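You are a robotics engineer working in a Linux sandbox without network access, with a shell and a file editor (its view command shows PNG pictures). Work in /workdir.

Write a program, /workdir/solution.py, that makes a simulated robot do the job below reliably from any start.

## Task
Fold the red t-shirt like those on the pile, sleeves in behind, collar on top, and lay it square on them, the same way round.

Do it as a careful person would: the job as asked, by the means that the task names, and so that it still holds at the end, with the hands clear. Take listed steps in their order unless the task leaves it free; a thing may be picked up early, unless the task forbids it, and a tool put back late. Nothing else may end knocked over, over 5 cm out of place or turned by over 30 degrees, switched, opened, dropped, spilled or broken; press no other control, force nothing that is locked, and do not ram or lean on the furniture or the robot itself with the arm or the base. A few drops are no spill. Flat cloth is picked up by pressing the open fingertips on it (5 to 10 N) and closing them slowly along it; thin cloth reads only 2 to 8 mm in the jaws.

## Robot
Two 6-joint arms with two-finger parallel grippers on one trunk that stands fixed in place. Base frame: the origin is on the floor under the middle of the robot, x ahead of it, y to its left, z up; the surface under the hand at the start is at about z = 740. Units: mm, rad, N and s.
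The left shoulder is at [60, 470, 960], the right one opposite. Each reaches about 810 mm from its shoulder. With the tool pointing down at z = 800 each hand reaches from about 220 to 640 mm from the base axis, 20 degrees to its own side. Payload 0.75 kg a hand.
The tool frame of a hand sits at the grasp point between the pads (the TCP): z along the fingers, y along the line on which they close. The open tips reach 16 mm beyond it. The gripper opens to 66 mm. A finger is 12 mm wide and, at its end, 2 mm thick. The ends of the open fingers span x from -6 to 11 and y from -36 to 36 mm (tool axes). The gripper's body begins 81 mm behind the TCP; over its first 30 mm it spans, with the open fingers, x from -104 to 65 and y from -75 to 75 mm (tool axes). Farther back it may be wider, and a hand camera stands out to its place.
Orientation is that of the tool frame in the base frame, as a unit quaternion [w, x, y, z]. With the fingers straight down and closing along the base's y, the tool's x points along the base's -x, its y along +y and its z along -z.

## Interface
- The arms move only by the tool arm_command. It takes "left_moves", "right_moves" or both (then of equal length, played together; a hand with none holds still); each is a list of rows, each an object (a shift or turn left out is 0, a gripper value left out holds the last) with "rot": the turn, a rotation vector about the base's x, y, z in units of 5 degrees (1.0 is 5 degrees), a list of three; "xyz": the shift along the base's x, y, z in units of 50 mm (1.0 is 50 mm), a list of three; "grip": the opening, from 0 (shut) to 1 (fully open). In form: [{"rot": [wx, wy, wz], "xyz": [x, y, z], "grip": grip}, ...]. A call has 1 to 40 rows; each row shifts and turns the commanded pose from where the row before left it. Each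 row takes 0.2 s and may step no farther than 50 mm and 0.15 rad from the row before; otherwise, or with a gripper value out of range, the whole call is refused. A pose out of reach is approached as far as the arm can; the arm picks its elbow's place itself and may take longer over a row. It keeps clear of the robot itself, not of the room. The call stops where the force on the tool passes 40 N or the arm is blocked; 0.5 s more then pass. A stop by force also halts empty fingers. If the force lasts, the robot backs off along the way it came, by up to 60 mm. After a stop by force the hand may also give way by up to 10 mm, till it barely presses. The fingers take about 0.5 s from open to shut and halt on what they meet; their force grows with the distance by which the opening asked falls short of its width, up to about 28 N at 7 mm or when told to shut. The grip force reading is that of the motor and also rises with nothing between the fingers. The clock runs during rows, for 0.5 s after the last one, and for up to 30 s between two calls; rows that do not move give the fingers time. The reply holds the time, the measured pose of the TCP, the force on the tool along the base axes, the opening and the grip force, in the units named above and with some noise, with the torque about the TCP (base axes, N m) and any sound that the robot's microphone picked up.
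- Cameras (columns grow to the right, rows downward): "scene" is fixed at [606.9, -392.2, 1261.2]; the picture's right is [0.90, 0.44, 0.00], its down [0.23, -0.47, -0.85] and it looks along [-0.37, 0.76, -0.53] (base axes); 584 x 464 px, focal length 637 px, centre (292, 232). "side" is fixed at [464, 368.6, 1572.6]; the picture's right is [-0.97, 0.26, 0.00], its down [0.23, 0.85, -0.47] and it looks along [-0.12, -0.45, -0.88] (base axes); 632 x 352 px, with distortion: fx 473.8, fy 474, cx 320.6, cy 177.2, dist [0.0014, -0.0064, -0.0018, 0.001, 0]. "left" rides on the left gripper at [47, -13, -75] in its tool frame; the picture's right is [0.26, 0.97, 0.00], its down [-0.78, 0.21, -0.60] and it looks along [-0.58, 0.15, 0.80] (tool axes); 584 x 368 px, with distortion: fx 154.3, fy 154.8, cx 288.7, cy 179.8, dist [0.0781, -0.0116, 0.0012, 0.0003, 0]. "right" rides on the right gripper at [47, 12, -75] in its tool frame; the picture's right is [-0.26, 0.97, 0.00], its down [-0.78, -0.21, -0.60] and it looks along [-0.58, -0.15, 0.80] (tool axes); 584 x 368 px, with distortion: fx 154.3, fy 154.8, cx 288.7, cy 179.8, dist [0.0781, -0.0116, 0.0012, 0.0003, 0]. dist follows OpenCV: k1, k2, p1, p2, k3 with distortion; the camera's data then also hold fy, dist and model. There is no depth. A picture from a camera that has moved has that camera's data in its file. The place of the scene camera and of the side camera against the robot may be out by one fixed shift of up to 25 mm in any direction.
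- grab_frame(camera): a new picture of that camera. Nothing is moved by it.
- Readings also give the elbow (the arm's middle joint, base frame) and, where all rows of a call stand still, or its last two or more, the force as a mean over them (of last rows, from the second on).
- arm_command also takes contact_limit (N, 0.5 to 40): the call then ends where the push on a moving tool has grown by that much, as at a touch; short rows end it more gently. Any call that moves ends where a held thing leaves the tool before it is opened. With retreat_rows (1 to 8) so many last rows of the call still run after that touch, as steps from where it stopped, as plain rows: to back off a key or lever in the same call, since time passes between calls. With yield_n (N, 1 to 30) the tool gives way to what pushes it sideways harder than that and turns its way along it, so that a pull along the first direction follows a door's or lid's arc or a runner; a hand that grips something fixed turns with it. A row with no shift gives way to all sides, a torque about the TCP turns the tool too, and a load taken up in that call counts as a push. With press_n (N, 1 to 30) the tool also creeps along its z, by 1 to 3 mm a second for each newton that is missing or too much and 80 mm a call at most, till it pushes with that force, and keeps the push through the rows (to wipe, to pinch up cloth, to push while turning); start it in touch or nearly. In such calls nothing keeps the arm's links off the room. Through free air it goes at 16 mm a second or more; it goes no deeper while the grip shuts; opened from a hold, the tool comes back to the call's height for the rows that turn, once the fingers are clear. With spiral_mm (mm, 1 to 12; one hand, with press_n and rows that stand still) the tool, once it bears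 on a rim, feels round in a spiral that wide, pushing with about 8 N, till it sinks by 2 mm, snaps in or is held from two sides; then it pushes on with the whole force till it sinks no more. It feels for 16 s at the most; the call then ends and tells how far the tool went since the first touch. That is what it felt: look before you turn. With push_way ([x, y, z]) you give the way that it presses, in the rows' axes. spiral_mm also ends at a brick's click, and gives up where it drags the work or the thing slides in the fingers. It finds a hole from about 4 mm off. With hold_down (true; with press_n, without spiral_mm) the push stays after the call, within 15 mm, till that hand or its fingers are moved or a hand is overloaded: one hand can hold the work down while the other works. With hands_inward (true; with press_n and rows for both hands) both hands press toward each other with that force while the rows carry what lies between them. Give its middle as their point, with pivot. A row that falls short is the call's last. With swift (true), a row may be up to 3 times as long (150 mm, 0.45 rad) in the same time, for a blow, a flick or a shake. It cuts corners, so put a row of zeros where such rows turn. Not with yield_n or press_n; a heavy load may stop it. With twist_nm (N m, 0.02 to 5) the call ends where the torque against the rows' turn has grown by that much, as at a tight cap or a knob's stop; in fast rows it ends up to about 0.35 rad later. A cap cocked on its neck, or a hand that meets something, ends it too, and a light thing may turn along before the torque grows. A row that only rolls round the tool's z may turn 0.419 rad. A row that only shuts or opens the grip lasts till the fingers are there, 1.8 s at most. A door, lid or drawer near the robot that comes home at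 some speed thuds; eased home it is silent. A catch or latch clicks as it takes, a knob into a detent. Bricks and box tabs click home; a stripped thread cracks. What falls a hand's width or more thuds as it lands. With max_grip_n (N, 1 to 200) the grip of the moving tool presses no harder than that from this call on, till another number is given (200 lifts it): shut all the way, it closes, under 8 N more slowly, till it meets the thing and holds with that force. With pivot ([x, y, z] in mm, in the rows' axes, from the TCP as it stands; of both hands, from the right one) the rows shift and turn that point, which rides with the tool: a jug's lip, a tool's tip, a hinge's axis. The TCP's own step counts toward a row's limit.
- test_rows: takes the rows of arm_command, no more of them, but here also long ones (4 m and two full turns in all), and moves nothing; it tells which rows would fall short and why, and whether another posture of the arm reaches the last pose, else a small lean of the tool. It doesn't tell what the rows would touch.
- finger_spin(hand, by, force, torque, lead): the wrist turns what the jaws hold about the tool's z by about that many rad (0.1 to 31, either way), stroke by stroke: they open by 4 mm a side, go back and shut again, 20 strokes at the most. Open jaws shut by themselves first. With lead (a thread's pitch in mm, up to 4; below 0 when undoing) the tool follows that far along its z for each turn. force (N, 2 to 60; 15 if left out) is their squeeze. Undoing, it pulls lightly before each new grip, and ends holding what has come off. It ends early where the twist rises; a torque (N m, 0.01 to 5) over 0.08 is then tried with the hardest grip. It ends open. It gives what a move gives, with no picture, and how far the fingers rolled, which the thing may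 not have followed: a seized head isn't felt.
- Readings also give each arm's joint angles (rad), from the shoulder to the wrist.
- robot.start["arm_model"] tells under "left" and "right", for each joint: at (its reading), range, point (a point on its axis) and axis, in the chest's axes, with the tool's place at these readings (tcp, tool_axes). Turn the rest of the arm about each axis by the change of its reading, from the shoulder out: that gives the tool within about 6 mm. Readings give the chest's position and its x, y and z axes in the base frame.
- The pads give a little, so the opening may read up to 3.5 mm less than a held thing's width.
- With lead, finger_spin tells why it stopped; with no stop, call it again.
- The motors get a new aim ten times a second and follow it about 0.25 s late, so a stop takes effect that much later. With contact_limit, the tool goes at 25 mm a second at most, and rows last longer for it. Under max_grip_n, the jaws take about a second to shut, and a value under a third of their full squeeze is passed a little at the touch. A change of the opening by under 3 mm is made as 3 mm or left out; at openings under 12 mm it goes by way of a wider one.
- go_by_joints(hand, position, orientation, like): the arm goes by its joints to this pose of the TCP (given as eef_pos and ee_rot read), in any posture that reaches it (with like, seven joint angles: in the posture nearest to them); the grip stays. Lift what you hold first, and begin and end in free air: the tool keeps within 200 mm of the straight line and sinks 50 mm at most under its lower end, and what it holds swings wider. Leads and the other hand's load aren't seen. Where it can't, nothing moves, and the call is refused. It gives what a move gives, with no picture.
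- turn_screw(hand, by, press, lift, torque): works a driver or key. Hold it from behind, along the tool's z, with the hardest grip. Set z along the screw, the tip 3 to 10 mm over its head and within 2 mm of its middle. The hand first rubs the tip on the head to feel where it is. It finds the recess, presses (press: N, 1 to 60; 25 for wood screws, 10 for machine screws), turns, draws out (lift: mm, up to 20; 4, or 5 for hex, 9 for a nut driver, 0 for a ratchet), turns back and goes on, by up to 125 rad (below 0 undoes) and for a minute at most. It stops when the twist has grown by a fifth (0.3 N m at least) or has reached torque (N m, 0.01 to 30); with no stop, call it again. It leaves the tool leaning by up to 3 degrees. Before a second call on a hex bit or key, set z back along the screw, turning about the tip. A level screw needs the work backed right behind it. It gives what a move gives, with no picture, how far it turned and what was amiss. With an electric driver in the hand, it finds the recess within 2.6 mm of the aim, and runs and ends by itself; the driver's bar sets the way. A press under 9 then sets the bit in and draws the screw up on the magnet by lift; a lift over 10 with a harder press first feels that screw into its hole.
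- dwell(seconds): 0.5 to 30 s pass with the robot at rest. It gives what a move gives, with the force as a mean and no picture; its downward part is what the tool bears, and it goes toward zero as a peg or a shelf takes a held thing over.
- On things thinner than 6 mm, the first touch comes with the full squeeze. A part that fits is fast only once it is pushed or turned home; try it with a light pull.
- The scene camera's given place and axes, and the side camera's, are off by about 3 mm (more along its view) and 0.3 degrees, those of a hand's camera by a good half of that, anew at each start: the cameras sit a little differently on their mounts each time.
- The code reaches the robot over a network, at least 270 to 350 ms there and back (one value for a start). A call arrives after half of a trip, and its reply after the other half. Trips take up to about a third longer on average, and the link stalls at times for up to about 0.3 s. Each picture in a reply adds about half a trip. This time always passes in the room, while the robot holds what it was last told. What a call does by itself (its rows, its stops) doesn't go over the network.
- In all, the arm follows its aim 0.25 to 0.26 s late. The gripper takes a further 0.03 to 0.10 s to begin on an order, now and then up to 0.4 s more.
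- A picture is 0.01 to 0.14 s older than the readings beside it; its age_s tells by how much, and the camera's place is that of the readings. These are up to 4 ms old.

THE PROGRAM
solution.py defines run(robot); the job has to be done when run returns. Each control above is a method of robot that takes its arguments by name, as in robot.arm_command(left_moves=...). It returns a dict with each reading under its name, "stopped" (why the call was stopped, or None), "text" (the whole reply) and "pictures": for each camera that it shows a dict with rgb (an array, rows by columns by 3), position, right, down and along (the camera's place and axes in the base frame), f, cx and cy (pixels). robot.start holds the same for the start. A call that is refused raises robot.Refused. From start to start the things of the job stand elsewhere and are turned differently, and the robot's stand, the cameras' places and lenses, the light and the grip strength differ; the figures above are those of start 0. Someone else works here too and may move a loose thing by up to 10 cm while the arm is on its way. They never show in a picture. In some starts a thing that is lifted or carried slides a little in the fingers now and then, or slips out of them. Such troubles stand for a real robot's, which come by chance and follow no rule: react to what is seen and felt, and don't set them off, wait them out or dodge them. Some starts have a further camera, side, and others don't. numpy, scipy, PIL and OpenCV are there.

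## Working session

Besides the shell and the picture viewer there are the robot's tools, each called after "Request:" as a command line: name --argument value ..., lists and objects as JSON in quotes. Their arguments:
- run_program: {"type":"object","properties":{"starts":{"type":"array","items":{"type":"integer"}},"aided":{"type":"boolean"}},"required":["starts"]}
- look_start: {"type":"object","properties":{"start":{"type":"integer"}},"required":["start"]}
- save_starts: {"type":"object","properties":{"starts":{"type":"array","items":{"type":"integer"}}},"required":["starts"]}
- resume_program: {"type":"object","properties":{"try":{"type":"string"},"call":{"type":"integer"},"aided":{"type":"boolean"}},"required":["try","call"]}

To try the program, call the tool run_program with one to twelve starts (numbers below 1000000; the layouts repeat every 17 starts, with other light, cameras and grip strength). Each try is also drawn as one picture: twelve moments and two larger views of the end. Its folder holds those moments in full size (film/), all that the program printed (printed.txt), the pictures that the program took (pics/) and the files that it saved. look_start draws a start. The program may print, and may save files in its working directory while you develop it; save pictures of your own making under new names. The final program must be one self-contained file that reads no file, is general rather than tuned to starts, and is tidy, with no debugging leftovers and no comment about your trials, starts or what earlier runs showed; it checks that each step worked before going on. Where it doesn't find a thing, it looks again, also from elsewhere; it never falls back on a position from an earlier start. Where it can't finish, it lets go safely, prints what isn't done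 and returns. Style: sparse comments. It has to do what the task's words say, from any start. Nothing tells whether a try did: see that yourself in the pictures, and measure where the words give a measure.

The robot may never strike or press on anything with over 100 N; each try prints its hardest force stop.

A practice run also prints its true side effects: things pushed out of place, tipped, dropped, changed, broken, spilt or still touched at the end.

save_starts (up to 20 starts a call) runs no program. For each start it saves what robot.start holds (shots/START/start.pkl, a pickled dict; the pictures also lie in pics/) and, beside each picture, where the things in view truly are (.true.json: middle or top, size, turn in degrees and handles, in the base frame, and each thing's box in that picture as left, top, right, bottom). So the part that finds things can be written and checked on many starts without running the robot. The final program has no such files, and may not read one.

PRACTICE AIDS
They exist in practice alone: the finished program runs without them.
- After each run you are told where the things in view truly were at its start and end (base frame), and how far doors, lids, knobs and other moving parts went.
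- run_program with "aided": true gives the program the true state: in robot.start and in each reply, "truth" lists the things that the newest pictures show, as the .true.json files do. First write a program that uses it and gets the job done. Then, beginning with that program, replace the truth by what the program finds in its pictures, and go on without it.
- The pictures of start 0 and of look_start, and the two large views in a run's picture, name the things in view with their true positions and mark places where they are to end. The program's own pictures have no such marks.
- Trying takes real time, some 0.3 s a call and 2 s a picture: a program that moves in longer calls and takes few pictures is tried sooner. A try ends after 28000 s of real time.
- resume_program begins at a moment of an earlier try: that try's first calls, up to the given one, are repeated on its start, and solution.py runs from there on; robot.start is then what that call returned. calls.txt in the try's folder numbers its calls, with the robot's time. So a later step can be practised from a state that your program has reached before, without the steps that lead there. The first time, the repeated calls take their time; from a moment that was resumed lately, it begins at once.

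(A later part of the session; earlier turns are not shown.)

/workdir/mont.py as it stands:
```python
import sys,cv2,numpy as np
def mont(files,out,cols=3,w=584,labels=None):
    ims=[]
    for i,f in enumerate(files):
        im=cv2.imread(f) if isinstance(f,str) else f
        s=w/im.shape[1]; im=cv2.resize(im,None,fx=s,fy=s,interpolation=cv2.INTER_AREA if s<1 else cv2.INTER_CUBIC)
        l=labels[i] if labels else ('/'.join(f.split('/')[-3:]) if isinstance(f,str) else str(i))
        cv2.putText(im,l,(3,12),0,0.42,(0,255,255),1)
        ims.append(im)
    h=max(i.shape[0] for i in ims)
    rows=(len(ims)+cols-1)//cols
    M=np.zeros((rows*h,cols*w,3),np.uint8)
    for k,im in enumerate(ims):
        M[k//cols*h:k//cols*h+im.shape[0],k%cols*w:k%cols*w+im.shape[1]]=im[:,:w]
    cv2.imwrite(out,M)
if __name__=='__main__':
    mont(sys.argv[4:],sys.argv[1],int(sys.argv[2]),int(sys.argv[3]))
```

```bash
cd /workdir && cat p_job.py
```

```text
PRESS = TABLE + 10
TOUCH = TABLE + 18
LOOKS = ({'left': pose((430, 420), 1130, -90, (0, -25)), 'right': pose((400, -250), 1130, 90, (0, 25))},
         {'left': pose((330, 300), 1130, -20, (-12, -12)), 'right': pose((330, -170), 1130, 20, (-8, 10))},
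         {'left': pose((480, 330), 1080, -60, (5, -10)), 'right': pose((430, -200), 1080, 60, (10, 15))})


class Job:
    def __init__(self, robot):
        self.robot = robot
        self.arms = Arms(robot)
        self.eyes = Eyes()
        self.shirt = None
        self.folds = 0

    def shoot(self, poses):
        self.arms.travel(poses, opening=0., rest=4)
        return [View(camera, self.robot.grab_frame(camera=camera)['pictures'][camera],
                     self.arms.wrist(camera) if camera in HANDS else None) for camera in list(poses) + ['scene']]

    def pile_looks(self):
        x, y = (450, 550) if self.eyes.pile is None else self.eyes.pile[:2]
        return [{'left': pose((x + dx, y - dy), z, yaw)} for dx, dy, z, yaw in
                ((-35, 20, 1110, 0), (10, 110, 1080, 40), (-60, 0, 1100, -20))]

    def survey(self):
        """Finds the table, the flat shirt and the pile."""
        views = self.shoot({**LOOKS[0], **self.pile_looks()[0]})
        for poses in LOOKS:
            views += self.shoot(poses)[:2]
            if not self.eyes.calibrate(views):
                continue
            self.shirt, (seen, match, _) = self.eyes.find_shirt(views, np.r_[0, 0, 0, 0, [100.] * 6], 0, 180, np.inf, True)
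            if seen > .8 and match > .9:
                trace_shirt(self, 'survey', seen, match, _)
                return self.locate_pile(views)
        raise Unfinished('no shirt is seen lying flat')

    def locate_pile(self, views=()):
        views = list(views)
        for k in range(0 if views else 1, 4):
            if k:
                more = self.shoot(self.pile_looks()[k - 1])
                self.eyes.register(more)
                views += more
            pile, (seen, match, _) = self.eyes.find_pile(views, shirt_outline(self.shirt, self.folds))
            trace_pile(self, pile, seen, match)
            if match > .85:
                self.eyes.pile = pile
                if seen > .93 or k == 3:
                    return
        raise Unfinished('the pile is not seen')

    def locate_shirt(self, guess, folds):
        """True if the shirt lies as it should after so many folds."""
        views = []
        for poses in LOOKS:
            more = self.shoot(poses)
            self.eyes.register(more)
            views += more
            self.shirt, (seen, match, spill) = self.eyes.find_shirt(views, guess, folds)
            self.folds = folds
            trace_shirt(self, 'look', seen, match, spill)
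            if seen > .9 and match > .93 and spill < 25:
                return True
        return match > .8

    def press_points(self, goal, span):
        """A spot on the cloth for each hand that stays in its reach all the way to the goal."""
        grid = np.mgrid[-220:221:10, -160:161:10].reshape(2, -1).T.astype(float)
        grid = grid[outside(to_base(grid, self.shirt), shirt_outline(self.shirt, self.folds)) < -(70 if self.folds else 40)]
        halfway = (self.shirt[:3] + goal) / 2
        points = {}
        for hand in HANDS:
            far = np.max([np.linalg.norm(to_base(grid, p) - SHOULDER[hand][:2], axis=1)
                          for p in (self.shirt, halfway, goal)], 0)
            wish = (SIDE[hand] * span, 0) if self.folds else SIDE[hand] * span * way(80 - halfway[2])
            points[hand] = grid[np.argmin(np.linalg.norm(grid - wish, axis=1) + 3 * np.maximum(far - (T['far'] if self.folds else 590), 0))]
        return points

    def slide(self, goal, points, yaws, opening, speed=130.):
        """Presses the fingertips on the cloth and carries it over the table."""
        start = self.shirt[:3]

        def hands(t, z):
            p = start + t * (goal - start) + np.sin(np.pi * t) * np.array([12 if self.folds == 0 else 0, 8, 0])
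            return {h: pose(to_base(points[h], p), z, yaws[h] + (t - .5) * (goal - start)[2]) for h in points}

        self.arms.travel(hands(0, TABLE + 90), opening)
        if self.arms.move([hands(0, PRESS)], 200):
            press = dict(press_n=T['spress'], push_way=[0, 0, -1]) if self.folds and T['spress'] else {}
            self.arms.move([hands(t, PRESS) for t in np.linspace(0, 1, 9)[1:]], speed, wait=3 if press else 0, **press)
        self.arms.move([self.arms.shifted(points, 90 * UP)], 200)

    def arrange(self, goal, span, yaws, opening, slack):
        """Brings the shirt to where both hands can work on it."""
        for attempt in range(4):
            turn = wrap(goal[2] - self.shirt[2])
            if (np.abs(np.r_[goal[:2] - self.shirt[:2], turn]) < slack).all():
                return
            step = np.r_[goal[:2], self.shirt[2] + np.clip(turn * 1.05, -105, 105)]
            self.slide(step, self.press_points(step, span), yaws, opening)
            if not self.locate_shirt(np.r_[step, self.shirt[3:]], self.folds):
                raise Unfinished('the shirt has rumpled')
        raise Unfinished('the shirt does not slide')

    def pinch(self, spots, opening, least):
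        """Pinches the cloth up at these poses, again where a hand got less than `least`."""
        arms = self.arms
        arms.travel({h: q + np.r_[0, 0, 75, 0, 0, 0] for h, q in spots.items()}, opening)
        hands = list(spots)
        for attempt in range(4):
            arms.move([{h: spots[h] for h in hands}], 200, opening)
            closing = np.r_[np.linspace(opening, 0, 6)[1:], 0, 0, 0]
            arms.play({h: [(arms.aim[h], w) for w in closing] for h in hands},
                      press_n=T['press'] + attempt, push_way=[0, 0, -1])
            hands = [h for h in hands if arms.width(h) < (least if attempt < 2 else 1.5)]
            if not hands:
                return
            opening = min(opening + 10, OPEN)
            arms.move([arms.shifted(hands, 8 * UP)], 100, 12.)
            arms.move([arms.shifted(hands, 35 * UP)], 100, 26.)
            arms.move([arms.shifted(hands, 0 * UP)], 100, opening)
        raise Unfinished('the fingers get no hold of the cloth')

    def holding(self, hands):
        return all(self.arms.width(h) > 1.2 for h in hands)

    def fold_side(self, side):
        """Lifts the shirt along the fold line till side and sleeve hang, and lays it down over them."""
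        hem, top = T['w1'] if side > 0 else T['w2']
        ends = to_base([(T['utop'] - MIDDLE, side * top), (T['uhem'] - MIDDLE, side * hem)], self.shirt)
        along = heading(ends[0] - ends[1])
        out = side * way(along + 90)
        back, over = T['f1'] if side > 0 else T['f2']

        def hands(s, z, taut=T['taut']):
            return {h: pose(p + s * out + SIDE[h] * taut * way(along), z, along - 90 - 90 * SIDE[h])
                    for h, p in zip(HANDS, ends)}

        self.pinch(hands(0, PRESS, 0), T['op'], 1.5)
        height = T['h']
        self.arms.move([hands(-back * a, TOUCH + height * b) for a, b in ((.08, .33), (.4, .76), (1, 1))], 200)
        self.arms.move([hands(-back * .6, TOUCH + height * .52), hands(over * .3 - back * .25, TOUCH + height * .21),
                        hands(over, TOUCH + T['low'])], 160)
        self.arms.let_go(HANDS)
        guess = self.shirt.copy()
        guess[:2] += (over + 10) * out
        guess[slice(4, 7) if side > 0 else slice(7, 10)] = np.linspace(hem, top, 3)
        if not self.locate_shirt(guess, self.folds + 1):
            raise Unfinished('a side is not folded in')

    def astride(self, u):
        """The strip's middle at `u` from the hem, and a function for the two hands' poses across it."""
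        s = self.shirt
        left, right = (np.interp(u, np.linspace(s[3], 440, 3), w) for w in (s[4:7], s[7:10]))
        half = (left + right) / 2 - T['xin']
        splay = np.interp(half, [35, 45, 55, 65, 84], [29, 24, 19, 14, 10])

        def hands(p, z, turn, lean, taut=T['xtaut']):
            return {h: pose(p + SIDE[h] * (half + taut) * way(turn + 90), z, turn + 90 * SIDE[h],
                            lean * way(turn) - SIDE[h] * splay * way(turn + 90)) for h in HANDS}

        return to_base((u - MIDDLE, (left - right) / 2), s), hands

    def fold_across(self):
        """Lifts the strip by its middle and lays it down, the hem half first."""
        s = self.shirt
        middle, hands = self.astride(T['cut'])
        self.pinch(hands(middle, PRESS, s[2], 0, 0), T['xop'], T['xleast'])
        y = 40
        lift = [hands(middle + (20, 0), TABLE + 120, s[2], 10), hands(middle + (65, 0), TABLE + 210, 0, 25),
                hands(np.array([585, y]), TABLE + T['xh'], 0, 42)]
        lay = [hands(np.array([x, y]), TABLE + z, 0, lean) for x, z, lean in T['xlay']]
        if T['xone']:
            self.arms.move(lift + lay, T['xspeed'])
        else:
            self.arms.move(lift, 200)
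            self.arms.move(lay, T['xspeed'])
        self.arms.let_go(HANDS)
        guess = s.copy()
        guess[:4] = T['xlay'][-1][0] - 10, y, 0, T['cut']
        if not self.locate_shirt(guess, 3):
            raise Unfinished('the shirt is not folded in half')

    def roll_across(self):
        a = T['roll']
        s = self.shirt
        p, hands = self.astride(a)
        d = way(s[2])
        self.pinch(hands(p, PRESS, s[2], 0, 0), T['xop'], T['xleast'])
        h, back = a + 5, a + 5
        self.arms.move([hands(p + d * back * i, TOUCH + h * j, s[2], lean) for i, j, lean in
                        ((.08, .33, 0), (.4, .76, 0), (1, 1, 10))], 200)
        self.arms.move([hands(p + d * i, TOUCH + j, s[2], lean) for i, j, lean in
                        ((back * .55, h * .7, 15), (back * .2, h * .42, 15), (-8, 26, 15))], 160)
        self.arms.let_go(HANDS)
        guess = s.copy()
        guess[3] = a
        if not self.locate_shirt(guess, 3):
            raise Unfinished('the hem is not tucked under')
        s = self.shirt
        p, hands = self.astride(T['cut'])
        d = way(s[2])
        self.pinch(hands(p, PRESS, s[2], 0, 0), T['xop'], T['xleast'])
        travel = 2 * (T['cut'] - s[3]) + 10
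        travel = min(travel, (p[0] - 265) / d[0])
        H = T['rollh']
        self.arms.move([hands(p - d * travel * i, TOUCH + j, s[2], lean) for i, j, lean in
                        ((.04, H * .35, 5), (.2, H * .8, 10), (.45, H, 15), (.7, H * .85, 15), (.9, H * .5, 8), (1, 34, -4))], 170)
        self.arms.let_go(HANDS)
        guess = s.copy()
        guess[:2] -= d * travel
        guess[3] = T['cut']
        if not self.locate_shirt(guess, 3):
            raise Unfinished('the shirt is not folded in half')

    def bundle(self):
        """The folded shirt's middle and heading, and its half width."""
        s = self.shirt
        left, right = s[4:7].mean(), s[7:10].mean()
        skew = np.degrees((s[6] - s[9] - s[4] + s[7]) / 2 / (470 - s[3]))
        return np.r_[to_base(((s[3] + 486) / 2 - MIDDLE, (left - right) / 2), s), s[2] + skew], (left + right) / 2

    def scoop(self, edge, turn):
        """Runs the outer fingertip in under the edge and shuts on all layers. Returns the lean and the depth."""
        across = way(turn + 90)
        for lean, first, second, last in (T['scoop'], (25, -10, 25, 42), (10, -7, -7, 50)):
            def hand(depth, opening, z=TABLE + 3):
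                q = pose(edge - depth * across, z, turn, -lean * across)
                q[:3] -= rotation(q).apply([0, opening / 2 + 1, 16])
                return q

            self.arms.travel({'left': hand(first, OPEN, TABLE + 80)}, OPEN)
            self.arms.move([{'left': hand(first, OPEN)}], 200)
            rows = [(hand(d, OPEN), OPEN) for d in np.r_[[first] * 3, np.linspace(first, second, T['srows'])]]
            rows += [(hand(second + (last - second) * t, OPEN * (1 - t), TABLE + 3 + T['srise'] * t), OPEN * (1 - t))
                     for t in np.r_[np.linspace(0, 1, 7)[1:], 1, 1, 1]]
            if self.arms.play({'left': rows[:-9]}, press_n=T['sn'], push_way=[0, 0, -1]):
                self.arms.play({'left': rows[-9:]})
                if self.arms.width('left') > 5.5:
                    return lean, last
            self.arms.move([{'left': self.arms.aim['left'] + np.r_[0, 0, 6, 0, 0, 0]}], 100, 50.)
            self.arms.move([{'left': hand(first - 10, OPEN, TABLE + 20)}], 100, 50.)
        raise Unfinished('the fingers get no hold of the folded shirt')

    def stack(self):
        """Takes the folded shirt by its edge and draws it up onto the pile."""
        self.locate_pile()
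        pile = self.eyes.pile
        across = way(pile[2] + 90)
        middle, half = self.bundle()
        s = self.shirt
        ahead = T['ahead']
        u = (s[3] + 486) / 2 + ahead
        edge = to_base((u - MIDDLE, np.interp(u, np.linspace(s[3], 460, 3), s[4:7])), s)
        half = to_own(edge, middle)[1]
        lean, depth = self.scoop(edge, middle[2])
        trace_snap(self, ('side',))

        def hand(v, z, lean):
            return {'left': pose(to_base((ahead + T['endu'], v), pile), z, pile[2], lean * across)}

        here = self.arms.aim['left']
        stops = [{'left': here + np.r_[15 * way(middle[2] + 90), 30, 0, 0, 0]}]
        if to_own(here[:2], pile)[1] < -300:
            stops.append(hand(-245, TABLE + 60, -lean))
        lean = max(lean, T['carry'])
        self.arms.move(stops + [hand(-150, TOUCH + T['H'], -lean)], 150)
        trace_snap(self, ('side',))
        end = half - depth + T['end']
        self.arms.move([hand(-80, TOUCH + T['H'] + 5, -lean), hand(end - 75, PILE_TOP + T['H2'], -lean * .6),
                        hand(end - 25, PILE_TOP + 48, T['endlean'] * .5 - lean * .2), hand(end, PILE_TOP + T['endz'], T['endlean'])], 120, rest=1)
        trace_snap(self, ('side',))
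        self.arms.let_go(['left'], 33.)
        trace_end(self)
        down = dict(push_way=[0, 0, -1])
        at_pile = lambda u, v, z, lean=0: {'left': pose(to_base((u, v), pile), z, pile[2], lean * across)}
        if T['after'] == 'nudge':
            self.arms.travel(at_pile(0, 0, PILE_TOP + 80), OPEN)
            self.arms.move([at_pile(0, 0, PILE_TOP + 24)], 150)
            self.arms.move([at_pile(*T['nudge'], PILE_TOP + 24)], 40, wait=3, press_n=6, **down)
            self.arms.move([self.arms.shifted(['left'], 70 * UP)])
            trace_end(self)
        if T['after'] == 'stroke':
            self.arms.travel(at_pile(20, 20, PILE_TOP + 80, 10), 26.)
            self.arms.move([at_pile(20, 20, PILE_TOP + 38, 10)], 150)
            self.arms.move([at_pile(95, 70, PILE_TOP + 34, 18)], 80)
            self.arms.move([self.arms.shifted(['left'], 70 * UP)])
            trace_end(self)

    def work(self):
        self.survey()
        self.arrange(np.array([445, 75, 89.]), 180, {'left': -90, 'right': 50}, 53., (35, 25, 9))
        self.fold_side(1)
        self.fold_side(-1)
        self.arrange(np.array(T['sgoal'], float), T['span'], {'left': T['syaw'][0], 'right': T['syaw'][1]}, 33., (45, 40, 18))
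        self.roll_across() if T['roll'] else self.fold_across()
        self.stack()


def run(robot):
    trace_start(robot)
    job = Job(robot)
    try:
        job.work()
    except Unfinished as why:
        print('Not done:', why)
        LOG('NOT DONE', why)
```

```bash
cd /workdir && cat p_seg.py p_view.py p_shape.py p_eyes.py
```

```text
def disc(n):
    return cv2.getStructuringElement(cv2.MORPH_ELLIPSE, (n, n))


def filled(mask, least):
    out = np.zeros_like(mask)
    for c in cv2.findContours(mask, cv2.RETR_EXTERNAL, cv2.CHAIN_APPROX_NONE)[0]:
        if cv2.contourArea(c) >= least:
            cv2.drawContours(out, [c], 0, 1, -1)
    return out


def segment(rgb):
    """Masks of red cloth, of the print on it and of the bare table."""
    f = cv2.GaussianBlur(rgb.astype('f4'), (0, 0), .7) + 6
    hue = np.dstack([np.log(f[..., 0] / f[..., 1]), np.log(f[..., 1] / f[..., 2])])
    a, b = hue[..., 0], hue[..., 1]
    lit = f.max(2) > 40
    seed = cv2.morphologyEx((lit & (a - b > .33) & (a > .33)).astype('u1'), cv2.MORPH_OPEN, disc(5))
    none = np.zeros_like(seed)
    if seed.sum() < 200:
        return none, none, none
    red = np.median(hue[seed > 0], 0)
    ring = (cv2.dilate(seed, disc(31)) > cv2.dilate(filled(seed, 0), disc(7))) & lit & (b > red[1] + .14)
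    if ring.sum() < 100:
        return none, none, none
    wood = np.median(hue[ring], 0)
    share = (hue - wood) @ (red - wood) / ((red - wood) @ (red - wood))
    cloth = cv2.morphologyEx((lit & (share > .5)).astype('u1'), cv2.MORPH_OPEN, disc(3))
    whole = filled(cloth, 150)
    woody = lit & (a + b > wood.sum() - .2) & (b > wood[1] - .13)
    pale = (f[..., 1] > 1.5 * np.median(f[..., 1][seed > 0])) & (share < .5)
    enclosed = cv2.morphologyEx(whole, cv2.MORPH_CLOSE, disc(25)) > 0
    cream = cv2.morphologyEx((enclosed & pale & ~woody).astype('u1'), cv2.MORPH_OPEN, disc(3))
    whole = filled(whole | cream, 150)
    ink = whole & pale
    bare = cv2.morphologyEx((woody & (whole == 0)).astype('u1'), cv2.MORPH_OPEN, disc(3))
    count, label = cv2.connectedComponents(cv2.morphologyEx(bare | whole, cv2.MORPH_CLOSE, disc(5)))
    bare &= np.isin(label, label[cv2.erode(seed, disc(5)) > 0]).astype('u1')
    return whole, ink, bare


def border(mask, keep, step=4):
    """Points of the mask's outline where `keep` holds, away from the picture's rim."""
    out = [np.zeros((0, 2))]
    for c in cv2.findContours(mask, cv2.RETR_EXTERNAL, cv2.CHAIN_APPROX_NONE)[0]:
        c = c[:, 0]
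        if len(c) > 40:
            t = (np.roll(c, -3, 0) - np.roll(c, 3, 0)).astype(float)
            normal = np.c_[-t[:, 1], t[:, 0]] / (np.hypot(*t.T)[:, None] + 1e-9)
            ok = keep[c[:, 1], c[:, 0]] & (c > 2).all(1) & (c < np.array(mask.shape[::-1]) - 3).all(1)
            out.append((c + .5 * normal)[ok][::step])
    return np.vstack(out)


def outside(points, polygon):
    """Signed distance from an anticlockwise polygon, positive outside."""
    e = np.roll(polygon, -1, 0) - polygon
    x, y = points[:, :1] - polygon[:, 0], points[:, 1:] - polygon[:, 1]
    t = np.clip((x * e[:, 0] + y * e[:, 1]) / ((e * e).sum(1) + 1e-9), 0, 1)
    dist = np.sqrt(((x - t * e[:, 0]) ** 2 + (y - t * e[:, 1]) ** 2).min(1))
    crossed = ((y < 0) != (y < e[:, 1])) & ((x * e[:, 1] - y * e[:, 0]) * e[:, 1] < 0)
    return np.where(crossed.sum(1) % 2, -dist, dist)


class View:
    """One picture as rays. `slip` corrects its pose: a turn (degrees) about the mount's pivot and axes, and a shift."""

    def __init__(self, camera, picture, mount=None):
        self.camera = camera
        self.origin = np.array(picture['position'], float)
        u, _, v = np.linalg.svd([picture['right'], picture['down'], picture['along']])
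        self.axes = u @ v
        self.pivot, self.mount_axes = mount or (self.origin, self.axes)
        f = picture['f']
        self.lens = np.array([[f, 0, picture['cx']], [0, picture.get('fy', f), picture['cy']], [0, 0, 1.]])
        self.dist = np.array(picture.get('dist', [0] * 5), float)
        self.slip = np.zeros(6)
        self.cloth, self.ink, self.bare = segment(np.asarray(picture['rgb']))
        step = 4 if camera in HANDS else 7
        self.edge = self.rays(border(self.cloth, cv2.dilate(self.bare, disc(7)) > 0, step))
        top = cv2.morphologyEx(self.bare | self.cloth, cv2.MORPH_CLOSE, disc(5))
        rim = self.rays(border(top, cv2.dilate(self.cloth, disc(9)) == 0, step))
        if len(rim) > 10:
            flat = lambda d: (d @ self.axes.T)[:, :2] / (d @ self.axes[2])[:, None] * f
            every = flat(self.rays(border(top, np.ones_like(top, bool), 1))).astype('f4')
            rim = rim[outside(flat(rim), cv2.convexHull(every)[:, 0].astype(float)) > -5]
        self.rim = rim[rim[:, 2] < -.25]

    def rays(self, pixels):
        if not len(pixels):
            return np.zeros((0, 3))
        n = cv2.undistortPointsIter(pixels.reshape(-1, 1, 2).astype(float), self.lens, self.dist,
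                                    None, None, (cv2.TERM_CRITERIA_COUNT, 25, 0))[:, 0]
        d = np.c_[n, np.ones(len(n))] @ self.axes
        return d / np.linalg.norm(d, axis=1)[:, None]

    def corrected(self, slip):
        turn = Rot.from_rotvec(np.radians(slip[:3]) @ self.mount_axes).as_matrix()
        return turn, self.pivot + turn @ (self.origin - self.pivot) + slip[3:]

    def land(self, rays, z, slip=None):
        turn, o = self.corrected(self.slip if slip is None else slip)
        d = rays @ turn.T
        return o[:2] + d[:, :2] * ((z - o[2]) / np.minimum(d[:, 2], -.02))[:, None]

    def scale(self, rays):
        """Pixels to the millimetre where these rays land."""
        return min(self.lens[0, 0], 250) * np.abs(rays[:, 2]) ** 1.5 / (self.origin[2] - TABLE)

    def miss(self, rays, polygon, heights, slip=None):
        """By how many pixels the rays pass outside the polygon, drawn up between these heights."""
        return np.min([outside(self.land(rays, z, slip), polygon) for z in heights], 0) * self.scale(rays)

    def sample(self, image, points, z):
        """The image at these places; 0 where they are out of sight."""
        turn, o = self.corrected(self.slip)
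        d = (np.dstack([points, np.full(points.shape[:2], z)]) - o) @ turn @ self.axes.T
        x, y = (d[..., i] / np.maximum(d[..., 2], 1e-3) for i in (0, 1))
        r = np.minimum(x * x + y * y, 6)
        k1, k2, p1, p2, k3 = self.dist
        s = 1 + r * (k1 + r * (k2 + r * k3))
        u = (x * s + 2 * p1 * x * y + p2 * (r + 2 * x * x)) * self.lens[0, 0] + self.lens[0, 2]
        v = (y * s + 2 * p2 * x * y + p1 * (r + 2 * y * y)) * self.lens[1, 1] + self.lens[1, 2]
        return cv2.remap(image.astype('f4'), np.where(r < 5.5, u, -9).astype('f4'), v.astype('f4'), cv2.INTER_LINEAR)


def solve(values, priors, terms, widths):
    """Robust Gauss-Newton. values: name -> array; priors: name -> (mean, spread); terms: (function, names)."""
    index, size = {}, 0
    for name in priors:
        index[name] = np.arange(size, size + len(values[name]))
        size += len(values[name])
    for width in widths:
        lhs, rhs = np.zeros((size, size)), np.zeros(size)
        for name, (mean, spread) in priors.items():
            weight = 1 / np.asarray(spread, float) ** 2
            lhs[index[name], index[name]] += weight
            rhs[index[name]] += weight * (mean - values[name])
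        for function, names in terms:
            args = [values[n] for n in names]
            r = function(*args)
            free = [(i, j) for i, n in enumerate(names) if n in priors for j in range(len(args[i]))]
            if not len(r) or not free:
                continue
            slope = np.array([function(*args[:i], args[i] + .05 * np.eye(len(args[i]))[j], *args[i + 1:]) - r
                              for i, j in free]) / .05
            where = np.array([index[names[i]][j] for i, j in free])
            weighted = slope / (1 + (r / width) ** 2) ** 2 / max(width, 2) ** 2
            lhs[np.ix_(where, where)] += weighted @ slope.T
            rhs[where] -= weighted @ r
        step = np.linalg.solve(lhs, rhs)
        for name in priors:
            values[name] = values[name] + step[index[name]]
    return values


# Half of the flat shirt's outline: along from the hem, and across from the centre line.
HALF = np.array([(0, 179), (290, 179), (275, 218), (376, 280), (449, 153), (480, 70), (492, 58), (480, 32),
                 (476, 0)], float)
MIDDLE = 240.
FOLDED = (230., 205.)
PILE_TOP = TABLE + 42
FLAT = (TABLE + 3,)


def shirt_outline(shape, folds):
    """shape: pose of the middle, where the near end lies, and three half widths of each folded side."""
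    sides = []
    for widths, folded in ((shape[4:7], folds > 0), (shape[7:10], folds > 1)):
        side = HALF
        if folded:
            shoulder = np.interp(widths[2], HALF[5:2:-1, 1], HALF[5:2:-1, 0])
            side = np.vstack([np.c_[np.linspace(shape[3], shoulder, 3), widths], HALF[5:]])
        sides.append(side - (MIDDLE, 0))
    return to_base(np.vstack([sides[1] * (1, -1), sides[0][-2::-1]]), shape)


def pile_outline(shape):
    """shape: pose, length, width."""
    a, b = shape[3] / 2, shape[4] / 2
    half = np.array([(-a, b - 12), (0, b), (a - 25, b), (a, b - 15)])
    return to_base(np.vstack([half * (1, -1), half[::-1]]), shape)


def table_outline(t):
    """t: near, far, right and left edge, and the turn."""
    return to_base([(t[0], t[2]), (t[1], t[2]), (t[1], t[3]), (t[0], t[3])], np.array([0, 0, t[4]]))


class Chart:
    """The views merged from above: cloth counts 1, bare table -1, what is unseen 0."""
    CELL = 5.

    def __init__(self, views, table, z):
        self.corner = table_outline(table).min(0) - 40
        x, y = (np.arange(a, b + 40, self.CELL) for a, b in zip(self.corner, table_outline(table).max(0)))
        self.points = np.dstack(np.meshgrid(x, y, indexing='ij'))
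        cloth = sum(v.sample(v.cloth, self.points, z) for v in views)
        bare = sum(v.sample(v.bare, self.points, z) for v in views)
        self.value = ((cloth - bare) / np.maximum(cloth + bare, 1)).astype('f4')
        self.ink = sum(v.sample(v.ink, self.points, z) for v in views) / np.maximum(cloth, 1)

    def fill(self, polygon, size, corner):
        mask = np.zeros(size, 'u1')
        cv2.fillPoly(mask, [np.round((polygon - corner)[:, ::-1] / self.CELL * 8).astype('i4')], 1, shift=3)
        return mask

    def mask(self, polygon):
        return self.fill(polygon, self.value.shape, self.corner)

    def clear(self, polygon):
        self.value[cv2.dilate(self.mask(polygon), disc(7)) > 0] *= 0

    def search(self, outline, shape, turns, radius):
        """The shape, shifted and turned to where it matches best."""
        best, found = -np.inf, shape
        far = np.linalg.norm(self.points - shape[:2], axis=2) > radius
        for turn in turns:
            polygon = outline(np.r_[0, 0, shape[2] + turn, shape[3:]])
            n = int(np.abs(polygon).max() / self.CELL) + 7
            inside = self.fill(polygon, (2 * n + 1, 2 * n + 1), -n * self.CELL)
            score = cv2.filter2D(self.value, -1, 2. * inside - cv2.dilate(inside, disc(11)),
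                                 borderType=cv2.BORDER_CONSTANT)
            score[far] = -np.inf
            k = np.unravel_index(score.argmax(), score.shape)
            if score[k] > best:
                best, found = score[k], np.r_[self.points[k], shape[2] + turn, shape[3:]]
        return found

    def check(self, polygon):
        """The share of the polygon that was seen, the share of that which is cloth, and cloth around it (cm2)."""
        mask = self.mask(polygon)
        inside = self.value[mask > 0]
        seen = np.abs(inside) > .3
        around = cv2.dilate(mask, disc(31)) > cv2.dilate(mask, disc(7))
        return (seen.mean(), (inside > .3).sum() / max(seen.sum(), 1),
                (self.value[around] > .6).sum() * self.CELL ** 2 / 100)


class Eyes:
    """Corrects each picture's pose by the table's edges, and fits outlines to the cloth."""

    def __init__(self):
        self.mounts = {}
        self.table = None
        self.pile = None

    def adjust(self, views, things, widths, first=False):
        """things: name -> (shape, spread, outline, heights). Returns the fitted shapes."""
        values, priors, terms = {'table': self.table}, {}, []
        if first:
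            priors['table'] = self.table, [200, 200, 200, 200, 5]
        for name, (shape, spread, _, _) in things.items():
            values[name], priors[name] = shape, (shape, spread)
        for i, view in enumerate(views):
            on_hand = view.camera in HANDS
            mount = values[view.camera] = self.mounts.setdefault(view.camera, np.zeros(6))
            if first:
                priors[view.camera] = 0, np.repeat([3.5, 2.5] if on_hand else [.25, 12], 3)
            values[i], priors[i] = view.slip - mount, (0, np.repeat([.7, 2] if on_hand else [.03, .3], 3))
            top = table_outline(self.table)
            rim = view.rim[view.miss(view.rim, top, [TABLE - 20]) > view.miss(view.rim, top, [TABLE])]
            terms.append((lambda m, s, t, v=view, r=rim: v.miss(r, table_outline(t), [TABLE], m + s),
                          [view.camera, i, 'table']))
            for name, (shape, _, outline, heights) in things.items():
                rays = view.edge[np.abs(view.miss(view.edge, outline(shape), heights)) < 45 * view.scale(view.edge)]
                terms.append((lambda m, s, x, v=view, r=rays, o=outline, h=heights: v.miss(r, o(x), h, m + s),
                              [view.camera, i, name]))
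        solve(values, priors, terms, widths)
        self.table = values['table']
        for i, view in enumerate(views):
            self.mounts[view.camera] = values[view.camera]
            view.slip = values[view.camera] + values[i]
        return [values[name] for name in things]

    def calibrate(self, views):
        rim = np.vstack([v.land(v.rim, TABLE) for v in views])
        if len(rim) < 60:
            return False
        self.table = np.r_[np.percentile(rim, [6, 94], axis=0).T.ravel(), 0]
        self.adjust(views, {}, [40, 30, 20, 15, 10], first=True)
        self.adjust(views, {}, [10, 6, 4, 3, 2], first=True)
        return True

    def register(self, views):
        for view in views:
            view.slip = self.mounts.get(view.camera, np.zeros(6))
        self.adjust(views, {}, [8, 4, 2])

    def find_shirt(self, views, guess, folds, turn=30, radius=160, first=False):
        """The fitted shape, and Chart.check of it."""
        heights = FLAT if folds == 0 else (TABLE + 4, TABLE + (9 if folds < 3 else 26))
        outline = lambda shape: shirt_outline(shape, folds)
        chart = Chart(views, self.table, np.mean(heights))
        if self.pile is not None:
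            chart.clear(pile_outline(self.pile))
        shape = chart.search(outline, guess, np.arange(-turn, turn + 1, 5), radius)
        spread = [50, 50, 10, 25 if folds == 3 else 3 if folds else .01] + [20] * 6
        shape, = self.adjust(views, {'shirt': (shape, spread, outline, heights)}, [16, 12, 8, 6, 4, 3, 3], first)
        return shape, chart.check(outline(shape))

    def find_pile(self, views, shirt):
        """The pile's shape, headed to its collar, and Chart.check of it. `shirt` is a polygon to leave out."""
        chart = Chart(views, self.table, PILE_TOP - 15)
        chart.clear(shirt)
        shape = np.r_[0, 0, 0, FOLDED]
        shape = chart.search(pile_outline, shape, np.arange(-90, 90, 6), np.inf)
        # The print runs lengthwise and lies away from the collar.
        chart.ink = Chart(views, self.table, PILE_TOP).ink * chart.mask(pile_outline(shape))
        if chart.ink.sum() < 10:
            return shape, (0, 0, 0)
        offset = to_own(np.average(chart.points.reshape(-1, 2), 0, chart.ink.ravel()), shape)
        shape[2] = wrap(shape[2] + 90 * np.round(heading(-offset) / 90))
        shape, = self.adjust(views, {'pile': (shape, [50, 50, 10, 8, 8], pile_outline, (TABLE + 10, PILE_TOP - 10))},
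                             [8, 5, 4, 3, 2, 2])
        return shape, chart.check(pile_outline(shape))
```

```bash
cd /workdir && cat stage.py side.py tr.py dry.py; ls runs | tail -15; ls runs/010_start3 runs/010_start3/pics | head -100
```

```text
import sys,glob,cv2,numpy as np
from mont import mont
# stage.py run starts|all pattern cols width [last]
run,ss,pat,cols,w=sys.argv[1:6]
ds=sorted(glob.glob(f'runs/{int(run):03d}_start*'),key=lambda d:int(d.split('start')[1])) if ss=='all' else [f'runs/{int(run):03d}_start{s}' for s in ss.split(',')]
fs=[]
for d in ds:
    for p in pat.split(','):
        p,*i=p.split(':');g=sorted(glob.glob(f'{d}/m*_{p}.png'))
        if i: fs+=[g[int(i[0])] if g else None]
        else: fs+=g
mont([f or np.zeros((50,50,3),'u1') for f in fs],'v/a.png',int(cols),int(w),labels=[f.split('start')[1][:-4] if f else '' for f in fs])
import sys,glob,re,os
from vis import *
from mont import mont
# side.py run starts idxs x y z r [cam]
run,ss,k,x,y,z,r=sys.argv[1:8];cam=sys.argv[8] if len(sys.argv)>8 else 'side';ims=[];lab=[];N=360
for s in ss.split(','):
    P=sorted(glob.glob(f'runs/{int(run):03d}_start{s}/pics/*_{cam}.png'))
    for i in k.split(','):
        g=P[int(i)]
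        p=load(g);C=np.array([x,y,z],float);u,v=proj(p,C);R=p['f']*float(r)/np.linalg.norm(C-p['position'])
        M=np.array([[2*R/N,0,u-R],[0,2*R/N,v-R]],float);ims.append(cv2.warpAffine(p['rgb'][...,::-1].copy(),M,(N,N),flags=cv2.INTER_CUBIC|cv2.WARP_INVERSE_MAP));lab.append(s+' '+g[-13:])
mont(ims,'v/a.png',max(len(k.split(',')),4),N,lab)
import sys,re,glob,numpy as np
np.set_printoptions(suppress=True,precision=0,linewidth=200)
run=int(sys.argv[1])
for d in sorted(glob.glob(f'runs/{run:03d}_start*'),key=lambda d:int(d.split('start')[1])):
    L=open(d+'/log.txt').read().split('\n');print('==',d.split('start')[1],L[0][:150]);tag=None;pile=None;p0=None
    for l in L:
        if l.startswith('SHIRT'): tag=l[6:13]+l[12:90].split(']')[0]+']' if ' 3 [' in l or ' 2 [' in l and '-v' in sys.argv else None
        if 'trace_end' in l: tag='end'
        if 'NOT DONE' in l or 'stopped' in l: print('   ',l[:150])
        if "TRUTH {'name': 'folded" in l:
            t=eval(l[8:])
            if t['centre'][2]>765: pile=np.r_[t['centre'][:2],t['yaw']+90];p0=pile if p0 is None else p0
        if tag and "TRUTH {'name': 'red" in l:
            t=eval(l[8:]);c=np.array(t['corners']);e=np.linalg.norm(np.roll(c,-1,0)[:,:2]-c[:,:2],axis=1)
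            s=f"   {tag} sides {e} top {t['top_z']}"
            if tag=='end' and pile is not None:
                a=np.radians(pile[2]);R=np.array([[np.cos(a),np.sin(a)],[-np.sin(a),np.cos(a)]])
                s+=f" pile moved {pile-p0} corners {((c[:,:2]-pile[:2])@R.T).round().astype(int).tolist()} z {c[:,2]} neck {(np.array(t['neck'][:2])-pile[:2])@R.T}"
            else: s+=f" corners {c[:,:2].astype(int).tolist()}"
            print(s);tag=None
"kinematic dry run with ideal perception"
import sys,kin,pickle,importlib.util,numpy as np,io,contextlib
sp=importlib.util.spec_from_file_location('s','solution.py');m=importlib.util.module_from_spec(sp);sp.loader.exec_module(m)
from t_per import truepile
n=int(sys.argv[1]);st=pickle.load(open(f'shots/{n}/start.pkl','rb'));st['stopped']=None
for h in m.HANDS: st[h+'_gripper_width']=8.
F=kin.Fake(st);pl=truepile(n)[0] if n!=13 else np.array([470,555,15.])
m.LOG=lambda *a:print(*a) if a and 't=' in str(a[0]) else None
m.View=lambda *a:None
F.grab_frame=lambda camera:{'pictures':{camera:None}}
S0=np.array(eval(sys.argv[2]) if len(sys.argv)>2 else [492,129,10.])
E=m.Eyes;E.calibrate=lambda s,v:True;E.register=lambda s,v:None
E.find_shirt=lambda s,v,g,f,*a:(np.r_[S0,g[3:]] if a else g.copy(),(1,1,0))
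E.find_pile=lambda s,v,sh:(np.r_[pl,230,205],(1,1,0))
m.run(F)
009_start7
009_start8
009_start9
010_start0
010_start1
010_start11
010_start12
010_start2
010_start3
010_start4
010_start5
010_start6
010_start7
010_start8
010_start9
runs/010_start3:
calls.txt
film
film.png
log.txt
m00_f0.png
m01_f0.png
m02_f1.png
m03_f2.png
m04_f2.png
m05_f3.png
m06_end.png
m07_end.png
pics
printed.txt
solution.py

runs/010_start3/pics:
000_left.json
000_left.png
000_right.json
000_right.png
000_scene.json
000_scene.png
000_side.json
000_side.png
002_left.json
002_left.png
003_right.json
003_right.png
005_scene.json
005_scene.png
007_left.json
007_left.png
008_right.json
008_right.png
010_scene.json
010_scene.png
011_side.json
011_side.png
020_left.json
020_left.png
021_right.json
021_right.png
022_scene.json
022_scene.png
023_side.json
023_side.png
037_left.json
037_left.png
038_right.json
038_right.png
039_scene.json
039_scene.png
040_side.json
040_side.png
053_left.json
053_left.png
054_right.json
054_right.png
055_scene.json
055_scene.png
056_side.json
056_side.png
065_left.json
065_left.png
066_right.json
066_right.png
067_scene.json
067_scene.png
068_side.json
068_side.png
079_left.json
079_left.png
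080_right.json
080_right.png
082_scene.json
082_scene.png
083_side.json
083_side.png
085_left.json
085_left.png
086_scene.json
086_scene.png
092_side.json
092_side.png
094_side.json
094_side.png
097_side.json
097_side.png
102_left.json
102_left.png
103_scene.json
103_scene.png
105_side.json
105_side.png
112_left.json
112_left.png
113_scene.json
113_scene.png
```

View /workdir/start0/pics/000_scene.png

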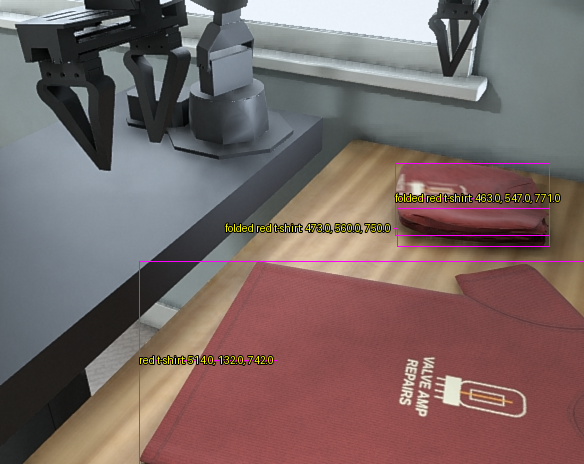

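```bash
cd /workdir && python3 stage.py 10 0,1,2,3,4,5,6,12 f2:-1,f3:-1,end:0 6 300 && python3 tr.py 10 | cut -c1-260
```

```text
== 0 LAYOUT 0 {'after': 'nudge'} cams ['scene', 'right', 'left', 'side']
   look 3  [281.7  60.3 -20.1 241.2  86.3 128.3  93.3  63.4  76.7  74. ] sides [235. 195. 245. 148.] top 787.0 corners [[289, -21], [511, -99], [518, 96], [275, 126]]
   end sides [167. 212. 188. 211.] top 831.0 pile moved [  3.  65. -16.] corners [[-95, -11], [-65, -175], [146, -153], [111, 31]] z [802. 786. 752. 794.] neck [64. 61.]
   end sides [147. 216. 189. 230.] top 826.0 pile moved [  3.  65. -16.] corners [[-114, -45], [-65, -184], [149, -156], [105, 27]] z [791. 777. 747. 791.] neck [63. 53.]
== 1 LAYOUT 1 {'xin': 60, 'after': 'stroke', 'ahead': 0} cams ['scene', 'right', 'left', 'side']
   look 3  [270.7  53.6  -7.3 248.6 107.3 121.4 101.6  96.8  88.8  97.4] sides [223. 236. 203. 177.] top 791.0 corners [[275, -46], [496, -79], [503, 157], [302, 129]]
   end sides [174. 226. 253. 169.] top 825.0 pile moved [0. 0. 0.] corners [[-91, 46], [-121, -126], [105, -137], [64, 113]] z [794. 788. 783. 785.] neck [108. -48.]
   end sides [154. 214. 245. 182.] top 818.0 pile moved [0. 0. 0.] corners [[-48, 79], [-64, -74], [148, -106], [124, 138]] z [798. 797. 761. 754.] neck [141. -13.]
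== 2 LAYOUT 2 {'xin': 42, 'xtaut': 8, 'ahead': 25, 'after': 'nudge', 'nudge': (25, 0)} cams ['scene', 'right', 'left', 'side']
   look 3  [261.5  27.7   5.2 245.9 107.3 107.  127.1  85.8  98.  107.4] sides [195. 235. 246. 207.] top 783.0 corners [[274, 136], [278, -59], [513, -66], [477, 177]]
   end sides [201. 234. 243. 134.] top 829.0 pile moved [-1. 10.  1.] corners [[-47, 60], [-106, -131], [127, -136], [80, 102]] z [795. 791. 775. 786.] neck [125. -22.]
   end sides [198. 233. 244. 137.] top 825.0 pile moved [-1. 10.  1.] corners [[-44, 61], [-105, -128], [128, -138], [87, 102]] z [793. 798. 766. 784.] neck [126. -24.]
== 3 LAYOUT 3 {'xone': 1, 'xspeed': 240, 'scoop': (33, -12, 30, 42), 'after': 'stroke'} cams ['scene', 'right', 'left', 'side']
   look 3  [255.3  32.7   0.1 252.4 104.  106.5  99.5  84.   80.6  85.9] sides [191. 226. 199. 220.] top 777.0 corners [[277, 137], [277, -54], [503, -61], [497, 138]]
   end sides [181. 222. 176. 171.] top 844.0 pile moved [0. 0. 0.] corners [[-71, 83], [-99, -95], [123, -81], [101, 93]] z [796. 797. 789. 790.] neck [124.   8.]
   end sides [172. 222. 172. 198.] top 826.0 pile moved [0. 0. 0.] corners [[-64, 91], [-61, -81], [158, -49], [131, 121]] z [791. 801. 764. 748.] neck [137.  40.]
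== 4 LAYOUT 4 {'xin': 50, 'xtaut': -4, 'H': 120, 'H2': 80} cams ['scene', 'right', 'left', 'side']
   look 3  [265.3  47.5  -6.8 248.6 101.3 100.5 126.4  84.2  90.7 108.7] sides [214. 248. 212. 190.] top 779.0 corners [[260, -44], [468, -96], [501, 150], [289, 144]]
   end sides [212. 208. 195. 196.] top 851.0 pile moved [ 1. 14.  0.] corners [[-113, -111], [98, -132], [104, 76], [-90, 83]] z [794. 793. 784. 794.] neck [118. -10.]
== 5 LAYOUT 5 {'w1': (94, 92), 'w2': (92, 90), 'xin': 48, 'carry': 55, 'after': 'nudge', 'nudge': (0, 25)} cams ['scene', 'right', 'left', 'side']
   look 3  [260.   33.9  -0.4 250.2  96.5  97.2  91.5  80.9  82.3  78.8] sides [183. 230. 174. 223.] top 776.0 corners [[276, 131], [274, -52], [504, -53], [499, 121]]
   end sides [186. 186. 202. 159.] top 842.0 pile moved [-7. 26. -5.] corners [[-47, 51], [-106, -126], [78, -151], [111, 48]] z [798. 800. 751. 786.] neck [106. -12.]
   end sides [189. 183. 203. 163.] top 841.0 pile moved [-7. 26. -5.] corners [[-52, 62], [-105, -120], [77, -140], [111, 60]] z [793. 795. 752. 789.] neck [104.   4.]
== 6 LAYOUT 6 {'xin': 55, 'xtaut': 7, 'scoop': (47, -12, 38, 45), 'spress': 10} cams ['scene', 'right', 'left', 'side']
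   look 3  [264.6  29.9   2.2 248.9  97.1 102.2 111.5  83.   80.2 100.8] sides [185. 223. 219. 221.] top 779.0 corners [[272, 126], [282, -59], [505, -66], [491, 153]]
   end sides [153. 211. 205. 178.] top 839.0 pile moved [-14.  54.  -5.] corners [[-95, -17], [-100, -170], [109, -148], [69, 53]] z [796. 782. 775. 784.] neck [ 95. -57.]
== 7 LAYOUT 7 {'roll': 92, 'sgoal': (545, 15, 0), 'xin': 36, 'far': 695, 'span': 150, 'after': 'stroke'} cams ['scene', 'right', 'left', 'side']
   look 3  [496.1  19.9   2.3 116.2 107.5  91.6  94.2  92.5  78.6  86.6] sides [199. 363. 194. 368.] top 777.0 corners [[369, 115], [384, -83], [747, -72], [737, 122]]
   look 3  [248.    3.5   1.4 221.6 104.6 112.9  91.9  90.5  86.   94.4] sides [188. 233. 203. 245.] top 794.0 corners [[231, 105], [247, -82], [479, -99], [476, 104]]
   end sides [168. 223. 169. 175.] top 840.0 pile moved [0. 1. 0.] corners [[-78, 78], [-91, -89], [132, -79], [97, 86]] z [802. 816. 782. 782.] neck [ 93. -19.]
   end sides [147. 234. 184. 185.] top 845.0 pile moved [0. 1. 0.] corners [[-80, 58], [-60, -87], [168, -37], [91, 129]] z [807. 791. 745. 794.] neck [127.  16.]
== 8 LAYOUT 8 {'roll': 92, 'sgoal': (545, 15, 0), 'xin': 36, 'far': 695, 'span': 150, 'rollh': 130, 'ahead': 25} cams ['scene', 'right', 'left', 'side']
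      pinch        t=113.1 real=932 stopped in row 4 (right hand): the held thing left the tool; the commanded pose is now the measured one | l [400.7  80
   look 3  [495.9  25.2  -4.1 105.8  90.1  89.1 111.9  86.7  85.4  76. ] sides [174. 376. 205. 362.] top 787.0 corners [[379, 123], [367, -51], [742, -78], [741, 127]]
   look 3  [257.1  44.2  -5.4 220.5  94.2 102.2 111.1  92.3  84.5  90.2] sides [227. 207. 248. 184.] top 793.0 corners [[251, -51], [477, -72], [494, 134], [246, 133]]
   end sides [177. 169. 142. 184.] top 840.0 pile moved [ 5. 41. -4.] corners [[-72, 3], [-21, -166], [130, -91], [106, 49]] z [794. 795. 774. 786.] neck [ 81. -65.]
== 9 LAYOUT 9 {'roll': 92, 'sgoal': (545, 15, 0), 'xin': 48, 'far': 695, 'span': 150, 'rollh': 205, 'carry': 55} cams ['scene', 'right', 'left', 'side']
   look 3  [494.9  19.9   2.6 115.1  96.2  82.1 108.1  96.   86.   72.9] sides [195. 385. 192. 358.] top 781.0 corners [[374, 111], [380, -84], [763, -44], [730, 145]]
   look 3  [242.4   0.2   3.7 222.1  95.5  94.3 101.7  78.6  92.3  78.4] sides [177. 263. 187. 227.] top 794.0 corners [[230, 93], [234, -84], [496, -61], [455, 121]]
   end sides [151. 226. 162. 193.] top 843.0 pile moved [ 5. 35. -6.] corners [[-106, -25], [-79, -174], [130, -87], [66, 62]] z [797. 780. 764. 783.] neck [111. -36.]
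== 11 LAYOUT 11 {'roll': 75, 'sgoal': (545, 15, 0), 'xin': 28, 'far': 695, 'span': 150} cams ['scene', 'right', 'left', 'side']
   look 3  [500.3  25.9  -1.5  89.5  94.2  92.1 105.4 105.6  84.4  70.4] sides [201. 399. 187. 381.] top 785.0 corners [[360, 120], [356, -81], [755, -67], [741, 119]]
   look 3  [250.7  18.1   3.  217.2  95.  107.6 114.1 100.5  92.2  83.2] sides [195. 238. 208. 233.] top 797.0 corners [[236, 122], [252, -72], [490, -69], [468, 138]]
   end sides [ 90. 245. 145. 222.] top 832.0 pile moved [ 5. 47. -9.] corners [[-130, -71], [-102, -156], [133, -85], [62, 41]] z [813. 773. 775. 797.] neck [ 83. -77.]
== 12 LAYOUT 12 {'xin': 50, 'xop': 44.0, 'spress': 5, 'H': 85, 'carry': 55} cams ['scene', 'right', 'left', 'side']
   look 3  [276.1  40.   -5.8 262.2  72.8 110.5 109.5  93.8  94.3  97.3] sides [210. 229. 197. 171.] top 796.0 corners [[292, -62], [501, -84], [505, 145], [312, 108]]
   end sides [167. 212. 203. 187.] top 836.0 pile moved [-1. 16. -1.] corners [[-104, 51], [-113, -115], [98, -106], [77, 96]] z [807. 806. 785. 807.] neck [ 83. -38.]
```

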